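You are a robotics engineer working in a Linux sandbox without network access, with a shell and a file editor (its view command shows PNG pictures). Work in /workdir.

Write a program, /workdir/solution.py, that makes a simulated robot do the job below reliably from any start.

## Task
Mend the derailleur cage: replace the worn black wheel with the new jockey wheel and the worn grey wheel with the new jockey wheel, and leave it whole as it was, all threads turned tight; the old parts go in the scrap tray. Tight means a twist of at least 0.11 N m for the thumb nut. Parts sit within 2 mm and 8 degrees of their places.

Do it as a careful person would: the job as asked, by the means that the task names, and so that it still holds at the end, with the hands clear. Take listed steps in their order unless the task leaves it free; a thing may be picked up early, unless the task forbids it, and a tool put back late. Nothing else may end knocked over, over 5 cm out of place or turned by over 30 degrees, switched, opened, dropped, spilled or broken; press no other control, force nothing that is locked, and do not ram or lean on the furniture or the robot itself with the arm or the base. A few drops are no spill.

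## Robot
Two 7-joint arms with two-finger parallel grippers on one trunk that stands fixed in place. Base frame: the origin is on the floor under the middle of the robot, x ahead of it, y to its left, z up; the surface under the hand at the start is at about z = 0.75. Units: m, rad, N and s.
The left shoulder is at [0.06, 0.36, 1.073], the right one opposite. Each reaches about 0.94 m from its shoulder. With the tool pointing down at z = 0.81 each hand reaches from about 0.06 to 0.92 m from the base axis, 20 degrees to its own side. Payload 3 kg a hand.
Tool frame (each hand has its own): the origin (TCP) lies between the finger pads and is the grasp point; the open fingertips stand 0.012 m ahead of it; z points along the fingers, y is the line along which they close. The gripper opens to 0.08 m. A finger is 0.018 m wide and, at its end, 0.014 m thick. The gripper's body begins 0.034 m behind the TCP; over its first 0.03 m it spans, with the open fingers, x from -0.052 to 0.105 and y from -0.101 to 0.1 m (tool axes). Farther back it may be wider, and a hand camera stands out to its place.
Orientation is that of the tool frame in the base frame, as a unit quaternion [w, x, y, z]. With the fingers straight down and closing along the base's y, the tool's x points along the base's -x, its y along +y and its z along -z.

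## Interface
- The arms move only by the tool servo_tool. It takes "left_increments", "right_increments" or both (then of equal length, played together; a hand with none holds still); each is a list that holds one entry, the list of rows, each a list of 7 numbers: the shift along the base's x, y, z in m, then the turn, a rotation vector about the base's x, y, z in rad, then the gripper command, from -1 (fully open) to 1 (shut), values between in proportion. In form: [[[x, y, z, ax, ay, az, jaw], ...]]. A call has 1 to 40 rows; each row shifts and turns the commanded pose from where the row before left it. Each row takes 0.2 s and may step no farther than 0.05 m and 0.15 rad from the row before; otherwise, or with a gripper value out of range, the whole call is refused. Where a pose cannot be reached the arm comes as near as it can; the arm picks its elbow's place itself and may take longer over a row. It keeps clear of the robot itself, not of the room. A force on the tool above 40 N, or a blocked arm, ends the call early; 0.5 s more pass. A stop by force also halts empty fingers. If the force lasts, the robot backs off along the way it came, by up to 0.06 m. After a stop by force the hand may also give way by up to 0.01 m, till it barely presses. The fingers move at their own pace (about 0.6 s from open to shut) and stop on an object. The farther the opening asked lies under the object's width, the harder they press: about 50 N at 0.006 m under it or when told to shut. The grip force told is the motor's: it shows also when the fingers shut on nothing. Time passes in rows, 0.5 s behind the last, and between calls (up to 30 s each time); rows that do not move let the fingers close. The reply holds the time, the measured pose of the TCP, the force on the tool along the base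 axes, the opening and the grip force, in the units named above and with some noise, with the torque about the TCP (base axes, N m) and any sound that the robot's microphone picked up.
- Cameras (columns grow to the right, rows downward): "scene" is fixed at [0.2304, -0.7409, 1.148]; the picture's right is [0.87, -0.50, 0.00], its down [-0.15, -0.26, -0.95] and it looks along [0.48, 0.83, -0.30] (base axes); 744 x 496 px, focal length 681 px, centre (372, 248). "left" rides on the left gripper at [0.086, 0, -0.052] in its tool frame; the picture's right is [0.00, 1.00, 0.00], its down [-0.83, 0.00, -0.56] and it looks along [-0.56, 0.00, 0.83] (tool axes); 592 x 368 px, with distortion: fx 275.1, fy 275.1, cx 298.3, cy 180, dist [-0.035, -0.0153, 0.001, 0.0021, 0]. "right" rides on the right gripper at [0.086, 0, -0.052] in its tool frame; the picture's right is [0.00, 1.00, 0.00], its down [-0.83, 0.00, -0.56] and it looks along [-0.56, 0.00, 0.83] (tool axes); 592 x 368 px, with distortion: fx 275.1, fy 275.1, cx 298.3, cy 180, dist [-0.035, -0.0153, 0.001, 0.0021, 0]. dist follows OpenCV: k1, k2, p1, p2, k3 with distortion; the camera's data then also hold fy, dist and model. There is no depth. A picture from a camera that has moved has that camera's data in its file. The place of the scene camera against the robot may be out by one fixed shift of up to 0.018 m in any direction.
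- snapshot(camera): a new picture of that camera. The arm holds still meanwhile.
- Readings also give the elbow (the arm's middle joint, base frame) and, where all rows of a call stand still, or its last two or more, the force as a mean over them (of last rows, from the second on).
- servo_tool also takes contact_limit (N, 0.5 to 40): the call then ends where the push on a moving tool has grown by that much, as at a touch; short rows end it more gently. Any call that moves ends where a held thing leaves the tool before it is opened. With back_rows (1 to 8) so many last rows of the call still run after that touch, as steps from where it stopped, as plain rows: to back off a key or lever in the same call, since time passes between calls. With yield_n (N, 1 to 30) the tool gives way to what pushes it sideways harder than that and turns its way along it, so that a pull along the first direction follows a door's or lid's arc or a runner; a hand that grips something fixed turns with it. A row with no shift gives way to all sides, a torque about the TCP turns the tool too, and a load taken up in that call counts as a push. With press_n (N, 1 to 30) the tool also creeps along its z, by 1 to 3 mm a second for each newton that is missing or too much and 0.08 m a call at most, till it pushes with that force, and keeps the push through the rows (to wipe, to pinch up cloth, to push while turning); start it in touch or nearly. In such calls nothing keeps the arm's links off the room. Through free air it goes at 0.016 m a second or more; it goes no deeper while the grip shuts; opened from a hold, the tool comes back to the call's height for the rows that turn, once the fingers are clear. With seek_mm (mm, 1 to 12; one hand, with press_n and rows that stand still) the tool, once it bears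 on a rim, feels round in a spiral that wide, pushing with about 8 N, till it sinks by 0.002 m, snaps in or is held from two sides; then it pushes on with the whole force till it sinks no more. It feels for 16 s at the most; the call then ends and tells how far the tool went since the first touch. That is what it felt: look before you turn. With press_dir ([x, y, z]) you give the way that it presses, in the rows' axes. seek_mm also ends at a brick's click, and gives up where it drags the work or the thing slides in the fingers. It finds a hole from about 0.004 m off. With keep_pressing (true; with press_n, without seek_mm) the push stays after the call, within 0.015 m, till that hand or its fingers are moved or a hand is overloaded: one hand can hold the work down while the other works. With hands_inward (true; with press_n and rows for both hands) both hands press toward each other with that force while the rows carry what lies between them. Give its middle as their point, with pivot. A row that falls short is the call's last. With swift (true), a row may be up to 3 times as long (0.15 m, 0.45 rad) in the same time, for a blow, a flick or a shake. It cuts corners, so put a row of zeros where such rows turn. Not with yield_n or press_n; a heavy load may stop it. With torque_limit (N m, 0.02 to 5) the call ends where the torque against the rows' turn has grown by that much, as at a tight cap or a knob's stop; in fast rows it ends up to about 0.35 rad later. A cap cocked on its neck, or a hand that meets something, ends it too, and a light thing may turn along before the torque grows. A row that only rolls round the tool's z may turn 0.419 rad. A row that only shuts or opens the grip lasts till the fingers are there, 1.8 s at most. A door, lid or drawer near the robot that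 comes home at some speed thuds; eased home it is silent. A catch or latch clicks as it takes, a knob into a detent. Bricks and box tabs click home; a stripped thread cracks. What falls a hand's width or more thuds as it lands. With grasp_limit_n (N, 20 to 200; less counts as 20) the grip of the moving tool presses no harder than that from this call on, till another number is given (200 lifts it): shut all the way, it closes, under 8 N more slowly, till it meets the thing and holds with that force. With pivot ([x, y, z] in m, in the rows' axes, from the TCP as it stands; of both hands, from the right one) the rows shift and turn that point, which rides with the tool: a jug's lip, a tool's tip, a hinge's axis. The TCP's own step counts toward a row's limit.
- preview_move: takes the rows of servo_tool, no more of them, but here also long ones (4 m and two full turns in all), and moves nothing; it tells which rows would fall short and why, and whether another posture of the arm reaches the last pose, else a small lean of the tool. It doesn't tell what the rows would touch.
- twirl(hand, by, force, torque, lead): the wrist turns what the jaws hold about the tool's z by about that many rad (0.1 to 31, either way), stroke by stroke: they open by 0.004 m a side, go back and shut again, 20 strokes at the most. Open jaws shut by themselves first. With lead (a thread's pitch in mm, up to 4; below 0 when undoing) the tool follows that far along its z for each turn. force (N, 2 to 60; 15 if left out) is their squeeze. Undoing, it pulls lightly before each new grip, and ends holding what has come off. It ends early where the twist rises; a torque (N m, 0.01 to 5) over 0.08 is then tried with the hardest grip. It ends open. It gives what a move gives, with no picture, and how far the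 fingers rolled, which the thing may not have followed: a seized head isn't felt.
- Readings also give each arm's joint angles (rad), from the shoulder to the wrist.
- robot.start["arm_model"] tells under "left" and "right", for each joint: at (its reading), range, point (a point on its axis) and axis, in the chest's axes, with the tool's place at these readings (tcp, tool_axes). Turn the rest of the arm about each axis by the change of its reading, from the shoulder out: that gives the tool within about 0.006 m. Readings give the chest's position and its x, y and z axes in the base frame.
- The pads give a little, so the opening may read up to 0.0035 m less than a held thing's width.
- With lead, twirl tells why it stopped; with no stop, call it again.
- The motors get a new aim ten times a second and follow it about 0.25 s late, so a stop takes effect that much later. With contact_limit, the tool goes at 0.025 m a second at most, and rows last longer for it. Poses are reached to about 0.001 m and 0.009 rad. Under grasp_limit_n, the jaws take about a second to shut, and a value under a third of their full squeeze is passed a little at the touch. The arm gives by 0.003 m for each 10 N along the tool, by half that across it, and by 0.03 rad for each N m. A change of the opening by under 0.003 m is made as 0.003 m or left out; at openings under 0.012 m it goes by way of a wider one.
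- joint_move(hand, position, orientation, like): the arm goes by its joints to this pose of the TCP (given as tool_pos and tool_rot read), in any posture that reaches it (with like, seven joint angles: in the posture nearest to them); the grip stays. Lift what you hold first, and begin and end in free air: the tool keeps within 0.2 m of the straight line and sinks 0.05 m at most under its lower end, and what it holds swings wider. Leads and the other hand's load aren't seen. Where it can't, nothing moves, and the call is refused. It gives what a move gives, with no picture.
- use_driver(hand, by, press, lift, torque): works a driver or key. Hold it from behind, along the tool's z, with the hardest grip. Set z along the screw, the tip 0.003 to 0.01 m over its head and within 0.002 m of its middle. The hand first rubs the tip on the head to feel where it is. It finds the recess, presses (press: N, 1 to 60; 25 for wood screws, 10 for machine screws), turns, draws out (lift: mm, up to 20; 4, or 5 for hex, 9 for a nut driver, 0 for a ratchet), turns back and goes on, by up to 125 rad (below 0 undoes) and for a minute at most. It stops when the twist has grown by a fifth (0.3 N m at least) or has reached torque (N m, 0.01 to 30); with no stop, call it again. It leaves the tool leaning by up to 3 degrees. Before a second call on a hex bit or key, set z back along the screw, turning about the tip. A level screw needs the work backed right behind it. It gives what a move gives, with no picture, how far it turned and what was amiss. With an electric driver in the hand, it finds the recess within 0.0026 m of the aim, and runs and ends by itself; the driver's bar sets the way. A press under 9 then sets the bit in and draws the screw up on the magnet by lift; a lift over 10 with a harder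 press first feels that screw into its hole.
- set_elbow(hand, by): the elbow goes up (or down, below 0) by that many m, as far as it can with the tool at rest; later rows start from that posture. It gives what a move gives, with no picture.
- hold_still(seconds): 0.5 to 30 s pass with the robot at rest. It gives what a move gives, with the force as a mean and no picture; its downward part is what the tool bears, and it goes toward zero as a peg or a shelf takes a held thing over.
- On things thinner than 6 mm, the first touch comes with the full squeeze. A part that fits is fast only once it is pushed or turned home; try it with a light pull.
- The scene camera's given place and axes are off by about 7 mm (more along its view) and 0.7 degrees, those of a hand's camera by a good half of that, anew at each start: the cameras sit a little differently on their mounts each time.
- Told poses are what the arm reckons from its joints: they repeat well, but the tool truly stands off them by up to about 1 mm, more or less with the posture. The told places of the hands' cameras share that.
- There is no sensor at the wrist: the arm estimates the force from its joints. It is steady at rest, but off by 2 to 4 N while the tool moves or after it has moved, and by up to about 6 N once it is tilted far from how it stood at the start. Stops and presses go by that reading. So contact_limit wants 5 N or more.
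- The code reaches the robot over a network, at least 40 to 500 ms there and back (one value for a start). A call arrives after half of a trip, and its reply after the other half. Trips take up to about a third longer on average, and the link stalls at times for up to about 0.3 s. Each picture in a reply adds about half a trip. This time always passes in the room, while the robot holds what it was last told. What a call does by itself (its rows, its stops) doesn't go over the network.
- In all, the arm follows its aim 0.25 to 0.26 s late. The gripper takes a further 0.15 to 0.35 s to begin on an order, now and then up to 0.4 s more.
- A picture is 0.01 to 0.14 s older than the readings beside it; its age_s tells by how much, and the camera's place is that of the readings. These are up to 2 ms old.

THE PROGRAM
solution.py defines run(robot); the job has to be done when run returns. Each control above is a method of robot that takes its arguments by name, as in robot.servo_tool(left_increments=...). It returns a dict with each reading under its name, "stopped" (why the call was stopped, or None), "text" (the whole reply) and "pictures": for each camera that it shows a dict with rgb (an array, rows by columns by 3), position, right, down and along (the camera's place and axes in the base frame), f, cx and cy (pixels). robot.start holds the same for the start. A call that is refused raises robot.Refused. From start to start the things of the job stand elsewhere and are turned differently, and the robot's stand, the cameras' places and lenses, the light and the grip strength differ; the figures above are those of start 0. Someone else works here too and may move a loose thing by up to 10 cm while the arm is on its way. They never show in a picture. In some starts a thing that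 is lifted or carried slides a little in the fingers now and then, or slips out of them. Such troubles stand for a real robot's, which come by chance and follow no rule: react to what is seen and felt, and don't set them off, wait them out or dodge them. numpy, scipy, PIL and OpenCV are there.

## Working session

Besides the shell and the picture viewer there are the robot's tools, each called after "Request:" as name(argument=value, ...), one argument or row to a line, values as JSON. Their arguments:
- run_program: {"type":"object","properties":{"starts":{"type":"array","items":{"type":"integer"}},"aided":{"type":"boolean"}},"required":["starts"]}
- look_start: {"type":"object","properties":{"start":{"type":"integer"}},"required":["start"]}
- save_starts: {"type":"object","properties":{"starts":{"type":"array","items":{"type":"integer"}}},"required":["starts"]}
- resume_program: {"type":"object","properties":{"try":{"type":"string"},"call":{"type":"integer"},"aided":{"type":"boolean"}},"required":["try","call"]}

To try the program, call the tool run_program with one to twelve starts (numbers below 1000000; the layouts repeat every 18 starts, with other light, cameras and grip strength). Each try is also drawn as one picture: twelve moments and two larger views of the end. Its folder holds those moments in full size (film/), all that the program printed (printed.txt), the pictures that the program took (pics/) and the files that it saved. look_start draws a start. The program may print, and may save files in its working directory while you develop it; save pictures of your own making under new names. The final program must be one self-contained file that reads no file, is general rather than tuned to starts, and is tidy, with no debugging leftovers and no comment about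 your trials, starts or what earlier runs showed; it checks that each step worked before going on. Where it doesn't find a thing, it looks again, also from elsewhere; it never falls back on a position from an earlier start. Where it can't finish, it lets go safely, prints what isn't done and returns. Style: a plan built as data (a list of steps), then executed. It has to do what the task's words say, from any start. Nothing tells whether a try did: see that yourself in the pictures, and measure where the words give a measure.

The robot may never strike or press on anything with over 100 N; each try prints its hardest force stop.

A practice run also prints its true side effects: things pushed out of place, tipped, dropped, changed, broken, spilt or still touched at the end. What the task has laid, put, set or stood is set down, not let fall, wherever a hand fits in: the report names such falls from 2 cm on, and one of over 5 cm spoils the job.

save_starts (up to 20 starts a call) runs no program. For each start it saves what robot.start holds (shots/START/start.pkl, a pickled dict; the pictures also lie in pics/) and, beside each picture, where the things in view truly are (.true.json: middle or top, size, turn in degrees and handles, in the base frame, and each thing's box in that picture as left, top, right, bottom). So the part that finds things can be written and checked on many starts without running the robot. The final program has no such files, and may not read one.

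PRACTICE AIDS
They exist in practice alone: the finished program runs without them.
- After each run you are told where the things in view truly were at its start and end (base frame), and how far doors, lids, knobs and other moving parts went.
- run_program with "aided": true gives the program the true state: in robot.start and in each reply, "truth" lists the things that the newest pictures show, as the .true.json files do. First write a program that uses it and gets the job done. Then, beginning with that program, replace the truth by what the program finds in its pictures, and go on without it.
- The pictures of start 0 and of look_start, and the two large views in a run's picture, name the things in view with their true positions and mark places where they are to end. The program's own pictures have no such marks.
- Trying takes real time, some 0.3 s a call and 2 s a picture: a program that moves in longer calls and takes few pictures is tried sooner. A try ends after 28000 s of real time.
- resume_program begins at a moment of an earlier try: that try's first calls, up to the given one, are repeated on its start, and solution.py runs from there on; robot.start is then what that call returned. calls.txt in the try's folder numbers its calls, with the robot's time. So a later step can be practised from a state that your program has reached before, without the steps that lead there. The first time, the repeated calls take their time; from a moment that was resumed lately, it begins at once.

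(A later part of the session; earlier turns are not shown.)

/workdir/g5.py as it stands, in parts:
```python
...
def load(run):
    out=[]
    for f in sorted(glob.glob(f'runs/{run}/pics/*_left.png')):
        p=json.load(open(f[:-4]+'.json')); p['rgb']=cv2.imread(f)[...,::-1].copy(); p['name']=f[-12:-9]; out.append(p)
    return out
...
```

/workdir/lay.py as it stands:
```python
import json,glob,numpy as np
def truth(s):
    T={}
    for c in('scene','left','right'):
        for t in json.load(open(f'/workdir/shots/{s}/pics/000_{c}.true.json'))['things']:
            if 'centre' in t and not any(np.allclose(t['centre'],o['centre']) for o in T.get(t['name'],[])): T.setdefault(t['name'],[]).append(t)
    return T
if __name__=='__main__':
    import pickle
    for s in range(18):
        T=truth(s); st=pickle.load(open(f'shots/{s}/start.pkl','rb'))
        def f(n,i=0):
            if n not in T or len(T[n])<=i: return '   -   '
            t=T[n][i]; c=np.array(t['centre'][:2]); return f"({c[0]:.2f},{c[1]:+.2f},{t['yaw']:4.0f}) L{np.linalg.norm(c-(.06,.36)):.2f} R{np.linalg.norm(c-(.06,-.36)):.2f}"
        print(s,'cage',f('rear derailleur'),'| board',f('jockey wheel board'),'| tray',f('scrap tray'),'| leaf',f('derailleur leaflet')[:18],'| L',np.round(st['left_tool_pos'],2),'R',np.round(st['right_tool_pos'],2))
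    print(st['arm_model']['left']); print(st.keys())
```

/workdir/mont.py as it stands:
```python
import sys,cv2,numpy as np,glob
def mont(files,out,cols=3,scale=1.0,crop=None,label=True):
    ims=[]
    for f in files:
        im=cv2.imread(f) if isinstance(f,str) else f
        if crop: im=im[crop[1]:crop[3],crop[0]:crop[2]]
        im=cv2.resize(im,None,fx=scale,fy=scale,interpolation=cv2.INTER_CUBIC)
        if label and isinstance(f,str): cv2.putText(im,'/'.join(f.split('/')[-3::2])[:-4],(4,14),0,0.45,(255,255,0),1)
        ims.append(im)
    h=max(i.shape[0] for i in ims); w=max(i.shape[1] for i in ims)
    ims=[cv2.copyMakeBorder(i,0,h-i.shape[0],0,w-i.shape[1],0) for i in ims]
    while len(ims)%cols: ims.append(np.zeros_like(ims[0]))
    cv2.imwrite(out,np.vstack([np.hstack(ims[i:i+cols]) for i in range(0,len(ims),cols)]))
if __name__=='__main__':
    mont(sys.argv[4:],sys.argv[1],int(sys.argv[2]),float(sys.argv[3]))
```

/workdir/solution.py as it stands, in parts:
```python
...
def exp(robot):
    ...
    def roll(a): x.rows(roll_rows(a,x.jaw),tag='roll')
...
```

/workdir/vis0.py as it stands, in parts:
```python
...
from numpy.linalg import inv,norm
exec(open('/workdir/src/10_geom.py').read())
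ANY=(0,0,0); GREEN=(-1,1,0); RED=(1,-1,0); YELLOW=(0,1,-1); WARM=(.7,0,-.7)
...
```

View /workdir/tmp/a.png

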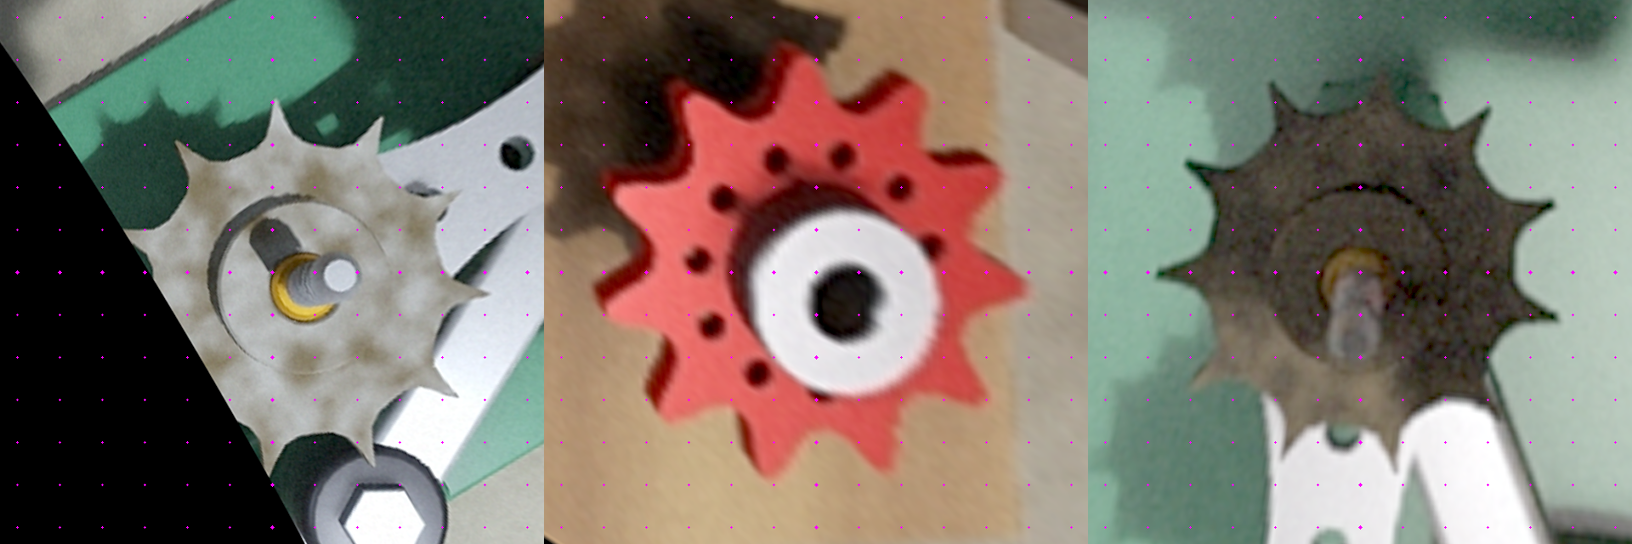

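View /workdir/tmp/b.png

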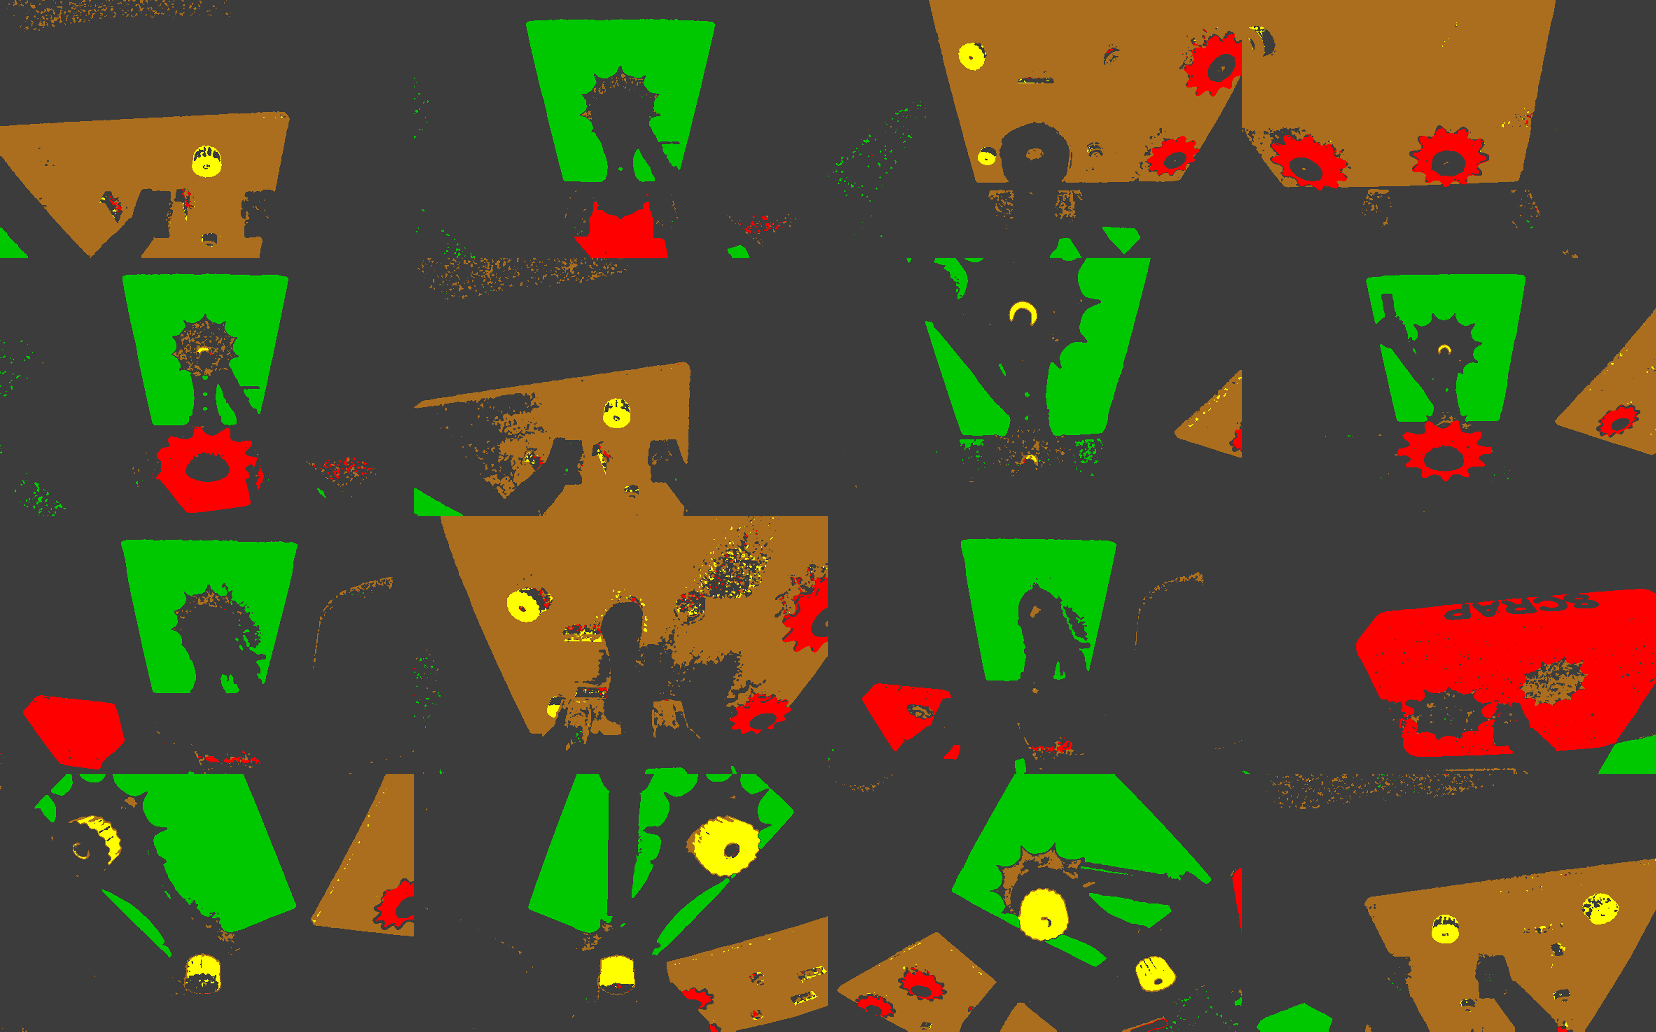

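```bash
cd /workdir; mv src/10_geom.py geom_old.py; sed -i 's#/workdir/src/10_geom.py#/workdir/geom_old.py#' vis0.py
cat > src/10_model.py <<'EOF'
"""Mends a derailleur cage: nuts and plate off, worn wheels out, new wheels in, plate and nuts back on.

Things are found by fitting their edges in the pictures of the hand cameras, and are looked at again
before every touch. Units are m, rad and N. A thing's own frame has its origin at the middle of its foot.
"""
from dataclasses import dataclass
from typing import NamedTuple

import cv2
import numpy as np
from numpy.linalg import inv, norm
from scipy.spatial.transform import Rotation

TABLE = 0.75


class Hitch(Exception):
    """A step did not work out; it may be tried again."""


# ---------------------------------------------------------------- poses

def pose(position=(0, 0, 0), turn=(0, 0, 0)):
    """A 4 x 4 pose from a position and a rotation vector."""
    m = np.eye(4)
    m[:3, :3] = cv2.Rodrigues(np.array(turn, float))[0]
    m[:3, 3] = position
    return m


def level(x, y, z, yaw=0.0):
    return pose((x, y, z), (0, 0, yaw))


def at_height(m, z):
    return pose((0, 0, z - m[2, 3])) @ m


def raised(m, dz):
    return pose((0, 0, dz)) @ m


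def yaw_of(m):
    return float(np.arctan2(-m[0, 1], m[1, 1]))


def tilt_of(m):
    return float(np.arccos(min(1.0, abs(m[2, 2]))))


def turn_of(m):
    return Rotation.from_matrix(m[:3, :3]).as_rotvec()


def carry(m, points):
    return np.asarray(points, float) @ m[:3, :3].T + m[:3, 3]


def apart(a, b):
    """The level distance between two poses."""
    return float(norm(a[:2, 3] - b[:2, 3]))


def wrap(angle, period=2 * np.pi):
    return (angle + period / 2) % period - period / 2


def grid(xs, ys, zs):
    return np.array([(x, y, z) for x in xs for y in ys for z in zs], float)


# ---------------------------------------------------------------- shapes

def contour(corners, step):
    """Rows (x, y, normal x, normal y) at even steps along a closed anticlockwise line."""
    line = np.vstack([corners, corners[:1]])
    length = np.r_[0, np.cumsum(norm(np.diff(line, axis=0), axis=1))]
    at = np.linspace(0, length[-1], max(10, int(length[-1] / step)), endpoint=False)
    points = np.c_[np.interp(at, length, line[:, 0]), np.interp(at, length, line[:, 1])]
    along = np.roll(points, -1, 0) - np.roll(points, 1, 0)
    return np.c_[points, along[:, ::-1] * (1, -1) / norm(along, axis=1, keepdims=True)]


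def arc(radius, x=0.0, y=0.0, begin=0.0, end=2 * np.pi):
    angle = np.linspace(begin, end, 221)
    return np.c_[x + radius * np.cos(angle), y + radius * np.sin(angle)]


def circle(radius, x=0.0):
    return contour(arc(radius, x), 0.0012)


def rectangle(length, width, corner):
    x, y = length / 2 - corner, width / 2 - corner
    half = np.vstack([arc(corner, x, y, 0, np.pi / 2), arc(corner, -x, y, np.pi / 2, np.pi)])
    return contour(np.vstack([half, -half]), 0.004)


def cog(root, tip, sharpness):
    phase = np.abs(wrap(np.linspace(0, 2 * TEETH, 221), 2))
    return contour(arc(root + (tip - root) * phase ** sharpness), 0.0015)


def bone():
    half = np.vstack([arc(0.0135, STUD, 0, -np.pi / 2, np.pi / 2), arc(0.062, 0, 0.06975, -1.147, -1.995)])
    return contour(np.vstack([half, -half]), 0.002)


def rim(line, z, tint=(0, 0, 0), side=0):
    """Edge points: position, normal, the side they show on (1 near, -1 far), the colour step to the inside."""
    one = np.ones((len(line), 1))
    return np.hstack([line[:, :2], one * z, line[:, 2:], one * 0, one * side, one * tint])


def silhouette(line, foot, top, tint=(0, 0, 0)):
    return np.vstack([rim(line, foot, tint, 1), rim(line, top, tint, -1)])


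def disc(u, v, radius, top):
    return u, v, radius, radius, radius, top


def outside(solids, points):
    """The level distance of points (n x 1 x 3 or n x k x 3) from k upright rounded boxes."""
    x, y, yaw, half_u, half_v, corner, _ = solids.T
    dx, dy = points[..., 0] - x, points[..., 1] - y
    u = np.abs(dx * np.cos(yaw) + dy * np.sin(yaw)) - half_u + corner
    v = np.abs(dy * np.cos(yaw) - dx * np.sin(yaw)) - half_v + corner
    return np.hypot(np.maximum(u, 0), np.maximum(v, 0)) + np.minimum(np.maximum(u, v), 0) - corner


# ---------------------------------------------------------------- the things of the job

STUD = 0.037                # the studs stand this far from the middle of the cage
STUD_TOP = 0.077
WHEEL_SEAT, PLATE_SEAT, NUT_SEAT = 0.0558, 0.0652, 0.0677
NUT_FREE = 0.073            # a nut's foot where it rests on the plain tip of its stud
PITCH = 0.0008
TEETH = 11

COLOURS = {                 # ranges of log(red / green) and of log(green / blue)
    "green": ((-3.0, -0.17), (-0.05, 0.7)),
    "red": ((0.45, 4.0), (-0.4, 0.35)),
    "wood": ((0.1, 0.45), (0.15, 0.7)),
    "brass": ((-0.05, 0.7), (0.65, 4.0)),
    "drab": ((-0.17, 0.42), (-0.5, 0.62)),
}
GREENER, REDDER, WARMER = (-1, 1, 0), (1, -1, 0), (0.7, 0, -0.7)


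@dataclass(eq=False)
class Kind:
    outline: np.ndarray     # as seen from above
    face: float             # the height at which that outline is sought
    colour: str
    edges: np.ndarray
    period: float           # the least turn that maps it onto itself; 0 if it is round
    solids: list            # (u, v, half length, half width, corner radius, top)
    mark: tuple = None      # a colour and points that show it, to tell one end from the other
    width: float = 0.0      # between the fingers; 0 for what is not picked up
    tips: float = 0.0       # the fingertips' height over its foot in a grip

    @property
    def radius(self):
        return float(norm(self.outline[:, :2], axis=1).max())


def wheel_kind(teeth, hub, colour, tint):
    edges = np.vstack([silhouette(teeth, 0.0036, 0.0058, tint), rim(circle(hub), 0.0094, np.negative(tint)),
                       rim(circle(0.0042), 0.0094)])
    return Kind(teeth, 0.005, colour, edges, 2 * np.pi / TEETH, [disc(0, 0, 0.0243, 0.0094)],
                width=0.048, tips=0.0007)


BASE, SLAB, RIM = rectangle(0.15, 0.12, 0.001), rectangle(0.2, 0.25, 0.001), rectangle(0.15, 0.11, 0.009)
CAGE = Kind(
    BASE, 0.011, "green", silhouette(BASE, 0.0035, 0.014, GREENER), np.pi,
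    [(0, 0, 0.075, 0.06, 0, 0.014), (0, 0, 0.0505, 0.0135, 0.0135, WHEEL_SEAT), disc(0.047, 0.043, 0.013, 0.044),
     disc(-STUD, 0, 0.003, STUD_TOP), disc(STUD, 0, 0.003, STUD_TOP)],
    mark=("green", grid((-0.052, -0.047, -0.042), (-0.048, -0.043, -0.038), (0.014,))))
BOARD = Kind(
    SLAB, 0.006, "wood", silhouette(SLAB, 0.0, 0.009, WARMER), np.pi,
    [(0, 0, 0.1, 0.125, 0, 0.009)] + [(u, -0.052, 0.0025, 0.015, 0, 0.021) for u in (-0.0265, 0.0265)]
    + [disc(u, v, 0.007, top) for u in (-0.046, 0.046) for v, top in ((0.008, 0.023), (0.084, 0.0165))],
    mark=("red", np.vstack([rim(circle(0.017, u), 0.022)[:, :3] + (0, 0.084, 0) for u in (-0.046, 0.046)])))
TRAY = Kind(
    RIM, 0.016, "red", silhouette(RIM, 0.001, 0.028, REDDER), np.pi,
    [(0, 0, 0.075, 0.055, 0, 0.004)] + [(u, 0, 0.002, 0.055, 0, 0.028) for u in (-0.073, 0.073)]
    + [(0, v, 0.075, 0.002, 0, 0.028) for v in (-0.053, 0.053)])
PLATE = Kind(
    bone(), 0.0025, "drab",
    np.vstack([rim(bone(), 0.0025)] + [rim(circle(0.0022, u), 0.0025) for u in (-0.014, 0, 0.014)]),
    np.pi, [(0, 0, 0.0505, 0.0135, 0.0135, 0.0025)], width=0.017, tips=-0.0037)
NUT = Kind(
    circle(0.0087), 0.01, "brass",
    np.vstack([rim(circle(0.0087), 0.01), rim(circle(0.0087), 0.0, side=1), rim(circle(0.0027), 0.01)]),
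    0.0, [disc(0, 0, 0.009, 0.01)], width=0.017, tips=0.0025)
NEW_WHEEL = wheel_kind(cog(0.0186, 0.025, 1.6), 0.011, "red", REDDER)
WORN_WHEEL = wheel_kind(cog(0.018, 0.0237, 3.7), 0.0102, "drab", (0, 0, 0))


class Thing:
    """What is believed of a thing. Its pose is kept against its host: what it lies on, or a hand."""

    def __init__(self, name, kind, host=None, offset=None):
        self.name, self.kind, self.host, self.offset = name, kind, host, offset

    @property
    def pose(self):
        return self.offset if self.host is None else self.host.pose @ self.offset

    def place(self, where, host):
        self.host, self.offset = host, where if host is None else inv(host.pose) @ where

    def solids(self):
        m = self.pose
        return [(*carry(m, (u, v, 0))[:2], yaw_of(m), half_u, half_v, corner, m[2, 3] + top)
                for u, v, half_u, half_v, corner, top in self.kind.solids]


EOF
cat > src/20_see.py <<'EOF'
# ---------------------------------------------------------------- seeing

class Camera:
    """A hand camera's colour cast and the error of its told place (shift and turn, in its own axes)."""

    def __init__(self, picture):
        logs = np.log(picture["rgb"].reshape(-1, 3) + 4.0)
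        self.white = np.exp(np.median(logs - logs[:, 1:2], axis=0))
        self.error = np.zeros(6)
        self.calibrated = False


class View:
    """A picture of a hand camera, with what the fingers and their load hide in it."""

    def __init__(self, picture, camera, tool, opening, load=None):
        self.picture, self.camera, self.tool = picture, camera, tool
        self.told = pose(picture["position"])
        self.told[:3, :3] = Rotation.from_matrix(
            np.array([picture["right"], picture["down"], picture["along"]]).T).as_matrix()
        self.rgb = cv2.GaussianBlur((picture["rgb"] / camera.white).astype(np.float32), (0, 0), 0.7)
        logs = np.log(cv2.GaussianBlur(self.rgb, (0, 0), 0.7) + 3)
        self.chroma = logs[..., :2] - logs[..., 1:]
        self.past_fingers = np.ones(self.rgb.shape[:2], np.float32)
        for side in (-1, 1):
            for corners in (grid((-0.011, 0.011), (-0.001, 0.016), (-0.012, 0.014)),
                            np.vstack([grid((-0.012, 0.012), (0.002, 0.018), (-0.005,)),
                                       grid((-0.014, 0.014), (0.012, 0.04), (-0.04,))])):
                self.cover(self.past_fingers, carry(tool, (corners + (0, opening / 2, 0)) * (1, side, 1)))
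        self.clear = self.past_fingers.copy()
        if load is not None:
            grown = load.kind.edges[:, :3] + 0.003 * load.kind.edges[:, 3:6]
            self.cover(self.clear, carry(load.pose, grown))

    def cover(self, mask, points):
        cv2.fillConvexPoly(mask, cv2.convexHull(self.project(points).astype(np.int32)), 0)

    def eye(self, change=0.0):
        error = self.camera.error + change
        return self.told @ pose(error[:3], error[3:])

    def project(self, points, change=0.0):
        eye, picture = self.eye(change), self.picture
        local = (points - eye[:3, 3]) @ eye[:3, :3]
        depth = np.maximum(local[..., 2], 1e-3)
        x, y = local[..., 0] / depth, local[..., 1] / depth
        k1, k2, p1, p2, k3 = picture.get("dist", (0, 0, 0, 0, 0))
        r2 = np.minimum(x * x + y * y, 2.0)
        radial = 1 + r2 * (k1 + r2 * (k2 + r2 * k3))
        u = x * radial + 2 * p1 * x * y + p2 * (r2 + 2 * x * x)
        v = y * radial + p1 * (r2 + 2 * y * y) + 2 * p2 * x * y
        pixels = np.stack([picture["cx"] + picture["f"] * u, picture["cy"] + picture.get("fy", picture["f"]) * v], -1)
        return np.clip(pixels, -2e3, 2e3)

    @staticmethod
    def sample(image, pixels):
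        table = pixels.reshape(len(pixels), -1, 2).astype(np.float32)
        values = cv2.remap(image, table[..., 0], table[..., 1], cv2.INTER_LINEAR)
        return values.reshape(pixels.shape[:-1] + image.shape[2:])

    def painted(self, colour):
        low, high = np.array(COLOURS[colour]).T
        return ((self.chroma > low) & (self.chroma < high)).all(axis=2).astype(np.float32)

    def share(self, colour, points, mask):
        """The share of the points in sight that show the colour."""
        pixels = self.project(points)
        seen = self.sample(mask, pixels)
        return float(self.sample(self.painted(colour), pixels) @ seen / max(seen.sum(), 0.2 * len(points)))

    def sweep(self, kind, around, reach, mask, count):
        """The likeliest poses in the plane of a pose, by the match of colour and outline seen from above."""
        cell = max(0.0006, kind.radius / 36)
        size, span = int(1.25 * kind.radius / cell) + 4, int(reach / cell) + 1
        axis = np.arange(-size - span, size + span + 1) * cell
        u, v = np.meshgrid(axis, axis)
        pixels = self.project(carry(around, np.stack([u, v, np.full_like(u, kind.face)], -1)))
        seen = cv2.erode(self.sample(mask, pixels), np.ones((5, 5), np.uint8))
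        logs = cv2.GaussianBlur(np.log(self.sample(self.rgb, pixels) + 20), (0, 0), 1.0)
        slope = cv2.Sobel(logs, -1, 1, 0) + 1j * cv2.Sobel(logs, -1, 0, 1)
        ridge = (slope ** 2).sum(axis=2)
        ridge /= np.abs(ridge) + 0.15
        features = np.dstack([self.sample(self.painted(kind.colour), pixels), ridge.real, ridge.imag])
        features = (features * seen[..., None]).astype(np.float32)
        yaws = np.linspace(-0.5, 0.5, 1 + int(kind.period * 12), endpoint=False) * kind.period
        scores = np.array([cv2.matchTemplate(features, stencil(kind, yaw, cell, size), cv2.TM_CCORR) for yaw in yaws])
        best, found = scores.max(axis=0), []
        for _ in range(count):
            row, column = np.unravel_index(best.argmax(), best.shape)
            if best[row, column] < 0.2:
                break
            yaw = yaws[scores[:, row, column].argmax()]
            found.append(around @ level((column - span) * cell, (row - span) * cell, 0, yaw))
            cv2.circle(best, (int(column), int(row)), size // 2, 0, -1)
        return found

    def in_sight(self, edges, where, mask, solids):
        points, eye = carry(where, edges[:, :3]), self.eye()[:3, 3]
        rays = eye - points
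        facing = np.sign((rays * (edges[:, 3:6] @ where[:3, :3].T)).sum(axis=1))
        free = self.sample(cv2.erode(mask, np.ones((5, 5), np.uint8), borderValue=0), self.project(points)) > 0.9
        climb = solids[:, 6] - points[:, 2:]
        crossings = points[:, None] + (climb / rays[:, 2:])[..., None] * rays[:, None]
        hidden = ((climb > 0.0015) & (outside(solids, crossings) < 0)).any(axis=1)
        return edges[(edges[:, 6] * facing >= 0) & free & ~hidden]

    def match(self, edges, where, reach):
        """For each edge point: the picture's edge within reach pixels of it, its normal, and the trust in it."""
        points, normals = carry(where, edges[:, :3]), edges[:, 3:6] @ where[:3, :3].T
        pixels = self.project(points)
        along = self.project(points + 1e-4 * np.cross(where[:3, 2], normals)) - pixels
        along /= norm(along, axis=1, keepdims=True) + 1e-12
        across = along[:, ::-1] * (1, -1)
        across *= np.sign(((self.project(points + 1e-4 * normals) - pixels) * across).sum(axis=1))[:, None]
        steps = np.arange(-reach - 1.5, reach + 1.51, 0.5)
        comb = (pixels[:, None, None] + steps[:, None, None] * across[:, None, None]
                + np.array([[-1.2], [0], [1.2]]) * along[:, None, None])
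        profile = self.sample(self.rgb, comb).mean(axis=2)
        jump, tint = profile[:, :-2] - profile[:, 2:], edges[:, 7:]
        jump = np.where(tint.any(axis=1)[:, None], 3 * np.einsum("nsc,nc->ns", jump, tint), norm(jump, axis=2) / 1.7)
        before, peak, after, steps = jump[:, :-2], jump[:, 1:-1], jump[:, 2:], steps[2:-2]
        strength = np.maximum(peak, 0) / (profile.mean(axis=2)[:, 2:-2] + 20) * ((peak >= before) & (peak > after))
        score = strength / (strength + 0.15) * np.exp(-0.5 * (steps / reach) ** 2)
        best = np.arange(len(edges)), score.argmax(axis=1)
        bend = np.minimum(before[best] - 2 * peak[best] + after[best], -1e-6)
        shift = steps[best[1]] + np.clip(0.25 * (before[best] - after[best]) / bend, -0.25, 0.25)
        return pixels + shift[:, None] * across, across, np.clip((strength[best] - 0.02) / 0.06, 0, 1)


def stencil(kind, yaw, cell, size):
    """What the sweep's features look like round a thing: its colour inside only, ridges along its edges."""
    turned = level(0, 0, 0, yaw)
    inside = np.zeros((2 * size + 1, 2 * size + 1), np.float32)
    corners = carry(turned, rim(kind.outline, 0)[:, :3])[:, :2] / cell + size
    cv2.fillPoly(inside, [np.round(corners).astype(np.int32)], 1)
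    around = cv2.dilate(inside, cv2.getStructuringElement(cv2.MORPH_ELLIPSE, (11, 11))) - inside
    edges = kind.edges[np.abs(kind.edges[:, 2] - kind.face) < 0.001]
    columns, rows = np.round(carry(turned, edges[:, :3])[:, :2] / cell + size).astype(int).T
    ridge = np.zeros(inside.shape, complex)
    np.add.at(ridge, (rows, columns), np.exp(2j * (yaw + np.arctan2(edges[:, 4], edges[:, 3]))) / max(len(edges), 1))
    return np.dstack([inside / inside.sum() - around / around.sum(), ridge.real, ridge.imag]).astype(np.float32)


class Fit(NamedTuple):
    pose: np.ndarray
    camera: np.ndarray      # the change of the camera's error
    agreement: float        # the share of the edge points in sight that lie on an edge of the picture
    firmness: float         # how many of those pin it down in its weakest direction


def fit(sights, start, axes, spread, reaches):
    """Fits a pose to (view, edges in sight) pairs.

    The spread tells how far it may be off: shift and turn about the given axes, then the same for the camera.
    """
    frame = np.eye(4)
    frame[:3, :3], frame[:3, 3] = axes[:3, :3], start[:3, 3]
    local, spread = inv(frame) @ start, np.r_[spread, np.zeros(12 - len(spread))]
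    basis = np.diag(spread)[spread > 0]
    x = np.zeros(len(basis))

    def placed(x):
        change = x @ basis
        return frame @ pose(change[:3], change[3:6]) @ local, change[6:]

    def misses(x):
        where, change = placed(x)
        return np.concatenate([((view.project(carry(where, edges[:, :3]), change) - found) * across).sum(axis=1)
                               for (view, edges), (found, across, _) in zip(sights, matches)])

    for reach in reaches:
        matches = [view.match(edges, placed(x)[0], reach) for view, edges in sights]
        trust = np.concatenate([match[2] for match in matches])
        for _ in range(3):
            miss = misses(x)
            slopes = np.array([misses(x + step) - miss for step in 1e-3 * np.eye(len(x))]) / 1e-3
            weight = 150 * len(sights) / len(miss) * trust / (1 + (4 * miss / reach) ** 2)
            x = x - np.linalg.solve(slopes * weight @ slopes.T + np.eye(len(x)), slopes @ (weight * miss) + x)
    agree = (np.abs(misses(x)) < 1.0) & (trust > 0.3)
    normals = np.vstack([edges[:, 3:5] for _, edges in sights])[agree]
    return Fit(*placed(x), float(agree.mean()), float(np.linalg.eigvalsh(normals.T @ normals)[0]))


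EOF
cat > t1.py <<'EOF'
import pickle,glob,json,sys,time
for f in sorted(glob.glob('/workdir/src/[12]*.py')): exec(open(f).read())
from mont import mont
from lay import truth
np.set_printoptions(precision=4,suppress=True,linewidth=200)
def tool_of(r,h):
    q=r[h+'_tool_rot']; return pose(r[h+'_tool_pos'],Rotation.from_quat([*q[1:],q[0]]).as_rotvec())
def draw(v,items,scale=1.5):
    im=cv2.resize((255*(v.picture['rgb'][...,::-1]/255.)**.7).astype(np.uint8),None,fx=scale,fy=scale,interpolation=cv2.INTER_CUBIC)
    k=cv2.resize(v.clear,im.shape[1::-1],interpolation=0)==0; im[k,0]=np.minimum(im[k,0].astype(int)+50,255)
    for e,m in items:
        if not len(e): continue
        q,n,c=v.match(e,m,2); uv=v.project(carry(m,e[:,:3])); r=np.abs(((uv-q)*n).sum(1))
        for p,rr,cc in zip(uv,r,c): cv2.circle(im,tuple(np.round((p+.5)*scale-.5).astype(int)),1,(255,0,0) if cc<.3 else (0,255,0) if rr<1 else (0,0,255),-1)
    return im
if __name__=='__main__':
  for s in range(18):
    st=pickle.load(open(f'shots/{s}/start.pkl','rb')); T=truth(s); out=f'{s:2d}'
    for name,K in(('rear derailleur',CAGE),('jockey wheel board',BOARD),('scrap tray',TRAY)):
      out+=' |'
      for h in('left','right'):
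        v=View(st['pictures'][h],Camera(st['pictures'][h]),tool_of(st,h),0.08)
        res=[]
        for c in v.sweep(K,level(0.62,0.1,TABLE),0.55,v.clear,3):
            sol=np.array(Thing('',K,None,c).solids()); e=v.in_sight(K.edges,c,v.clear,sol[:2] if K is CAGE else sol[:0])
            if len(e)<10: continue
            F=fit([(v,e)],c,np.eye(4),(.02,.02,.01,0,0,.2),(8,5,3,2,2))
            d=norm(F.pose[:2,3]-T[name][0]['centre'][:2]) if name in T else -1
            res.append(f"{'' if d<.03 else 'X'}{F.agreement:.2f}/{F.firmness:.0f}/{len(e)*2/len(K.edges):.1f}"+(f"({d*1e3:.0f})" if d<.03 else ''))
        out+=f' {h[0]}:'+','.join(res)
    print(out)
EOF
time python3 t1.py
```

```text
 0 | l:0.76/47/0.9(20),X0.08/1/1.0,X0.11/5/0.8 r:0.81/31/0.9(10),X0.41/11/0.9,X0.35/11/0.7 | l:0.92/82/1.0(6),X0.41/8/0.8,X0.42/5/0.9 r: | l:0.74/42/1.0(17),0.52/22/1.0(26),X0.52/9/0.8 r:
 1 | l:0.84/33/0.7(19),X0.21/7/0.9,X0.25/7/0.8 r:0.88/44/0.8(3),X0.60/31/1.0,X0.76/16/0.5 | l:0.99/99/1.0(5),X0.35/13/1.0,X0.35/3/1.0 r: | l:X0.64/37/1.0,X0.28/15/1.0,X0.03/1/0.8 r:0.88/52/1.0(3),X0.13/7/1.0,X0.13/2/1.0
 2 | l:0.56/21/1.0(9),X0.26/16/1.0,X0.81/14/0.5 r:0.98/49/0.9(1),X0.39/4/0.9,X0.16/2/0.6 | l:1.00/99/1.0(-1000),0.35/6/1.0(-1000),0.39/6/1.0(-1000) r:0.25/13/0.5(-1000),0.12/7/0.6(-1000),0.11/7/0.6(-1000) | l:X0.71/41/1.0,X0.17/3/1.0,X0.14/2/1.0 r:0.98/45/0.8(4),X0.35/4/1.0,X0.22/9/0.7
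 3 | l:0.69/44/1.0(9),X0.12/4/1.0,X0.17/6/1.0 r:X0.59/28/0.8,0.92/48/1.0(12),X0.15/1/0.8 | l:0.98/97/1.0(2),X0.54/2/0.6,X0.36/1/1.0 r: | l:0.12/4/0.7(16),X0.12/2/0.8,X0.12/2/0.8 r:0.92/45/0.8(9),X0.35/1/1.0,X0.32/0/1.0
 4 | l:0.82/48/1.0(10),X0.13/4/0.9,X0.13/5/0.9 r:X0.60/30/0.9,0.98/50/0.9(11),X0.42/25/0.9 | l:0.99/98/1.0(2),X0.54/7/0.6,X0.35/3/1.0 r:X0.45/12/0.7,X0.28/9/1.0 | l:X0.14/1/0.5,X0.22/5/0.7 r:0.89/51/1.0(8),X0.18/6/1.0,X0.16/4/1.0
 5 | l:0.83/33/0.9(2),X0.33/9/0.7,X0.39/3/0.9 r:0.82/39/0.8(2),X0.74/36/0.9,X0.38/7/0.9 | l:0.99/98/1.0(4),X0.34/1/1.0,X0.38/4/1.0 r: | l:0.80/33/0.8(16),X0.38/17/1.0,X0.79/26/0.6 r:0.76/44/1.0(3),X0.32/3/1.0,X0.32/2/1.0
 6 | l:0.93/43/0.9(3),X0.15/6/1.0,X0.42/16/0.7 r:0.93/36/0.6(7),X0.27/10/0.9,X0.48/9/0.8 | l:0.95/61/0.8(2),X0.11/5/0.8,X0.49/5/0.5 r: | l:0.73/24/1.0(4),X0.66/22/0.9,X0.37/17/1.0 r:0.50/18/1.0(15),X0.21/13/1.0,X0.14/3/1.0
 7 | l:X0.58/26/0.8,X0.20/10/0.8,X0.14/2/0.7 r:0.90/49/1.0(4),X0.35/20/1.0,X0.12/4/1.0 | l:0.88/49/0.8(5),X0.59/1/0.5,X0.08/4/0.7 r:0.95/67/0.7(2),X0.25/9/1.0,X0.41/11/0.8 | l:0.99/53/1.0(14),X0.20/2/1.0,X0.30/14/0.8 r:0.99/52/1.0(7),X0.23/9/1.0,X0.22/10/1.0
 8 | l:0.83/47/1.0(11),X0.09/2/1.0,X0.21/12/1.0 r:0.94/47/0.9(11),X0.32/11/1.0,X0.31/7/0.9 | l:0.99/98/1.0(4),X0.51/3/0.7,X0.34/0/1.0 r: | l:0.93/23/0.7(19),X0.31/4/1.0,X0.44/10/0.5 r:X0.12/3/0.5
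 9 | l:0.95/42/0.8(5),X0.62/28/0.8,X0.42/23/0.9 r:X0.77/35/0.7,X0.12/5/0.8,X0.26/13/0.9 | l:0.99/98/1.0(10),X0.31/4/1.0,X0.35/3/1.0 r:0.18/11/0.7(5),X0.16/9/0.8,X0.13/2/0.4 | l:0.53/17/0.6(30),X0.12/2/0.8,X0.09/2/0.8 r:0.83/51/1.0(4),X0.17/5/1.0,X0.14/4/1.0
10 | l:0.67/36/0.9(14),X0.25/15/0.9,X0.10/2/0.9 r:X0.67/34/0.9,0.93/47/0.9(8),X0.66/37/0.9 | l:1.00/99/1.0(4),X0.58/3/0.6,X0.35/2/1.0 r: | l:X0.43/9/0.6,X0.19/6/0.7,X0.18/3/0.8 r:0.60/22/1.0(6),X0.41/6/1.0,X0.38/3/1.0
11 | l:X0.29/1/0.6,0.80/41/0.9(6),X0.34/10/0.9 r:0.71/42/1.0(5),X0.66/14/0.6,X0.17/5/1.0 | l:1.00/50/0.7(6),X0.33/1/1.0,X0.58/3/0.5 r:X0.22/13/0.6 | l: r:1.00/53/1.0(3),X0.39/1/0.9,X0.33/0/1.0
12 | l:0.95/38/0.7(3),X0.35/15/0.8,X0.38/8/0.8 r:0.97/49/0.9(7),X0.48/15/0.9,X0.51/23/0.8 | l:0.96/92/1.0(1),X0.49/6/0.7,X0.39/1/0.8 r: | l:X0.19/0/0.6,X0.12/3/0.8 r:1.00/36/0.6(3),X0.32/6/1.0,X0.10/4/0.8
13 | l:0.12/3/0.7(21),X0.24/8/0.8 r:0.95/48/0.9(1),X0.45/20/0.8,X0.41/19/0.9 | l:X0.26/0/0.7,X0.28/7/0.7,X0.64/16/0.5 r: | l: r:0.83/52/1.0(1),X0.37/2/1.0,X0.26/3/1.0
14 | l:0.95/44/0.8(8),X0.19/7/0.8,X0.32/12/0.8 r:X0.48/12/0.8,0.81/30/0.9(9),X0.25/10/0.6 | l:0.99/60/0.8(8),X0.58/3/0.5,X0.34/1/1.0 r: | l: r:1.00/53/1.0(3),X0.38/1/1.0,X0.34/2/1.0
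15 | l:0.69/35/1.0(6),X0.67/27/0.7,X0.43/19/0.8 r:X0.59/30/0.9,0.99/51/0.9(7),X0.42/7/0.9 | l:1.00/79/0.9(5),X0.59/2/0.5,X0.33/0/1.0 r: | l:0.96/38/0.9(11),X0.49/6/0.6,X0.47/12/1.0 r:0.82/51/1.0(5),X0.11/5/1.0,X0.13/1/1.0
16 | l:0.68/38/0.9(13),X0.13/3/0.7,X0.05/2/1.0 r:X0.68/36/0.9,0.99/43/0.8(3),X0.36/19/1.0 | l:1.00/99/1.0(8),X0.50/2/0.7,X0.35/2/1.0 r: | l: r:0.78/27/1.0(7),X0.37/6/1.0,X0.35/1/1.0
17 | l:0.89/42/0.9(3),X0.75/25/0.6,X0.40/8/0.9 r:0.73/46/0.9(6),X0.65/16/0.6,X0.10/6/1.0 | l:1.00/99/1.0(2),X0.58/3/0.6,X0.34/0/1.0 r:X0.17/10/0.8,0.91/40/0.5(9) | l: r:1.00/53/1.0(3),X0.37/3/1.0,X0.36/2/1.0
real	1m51.518s
user	1m44.158s
sys	0m2.133s
```

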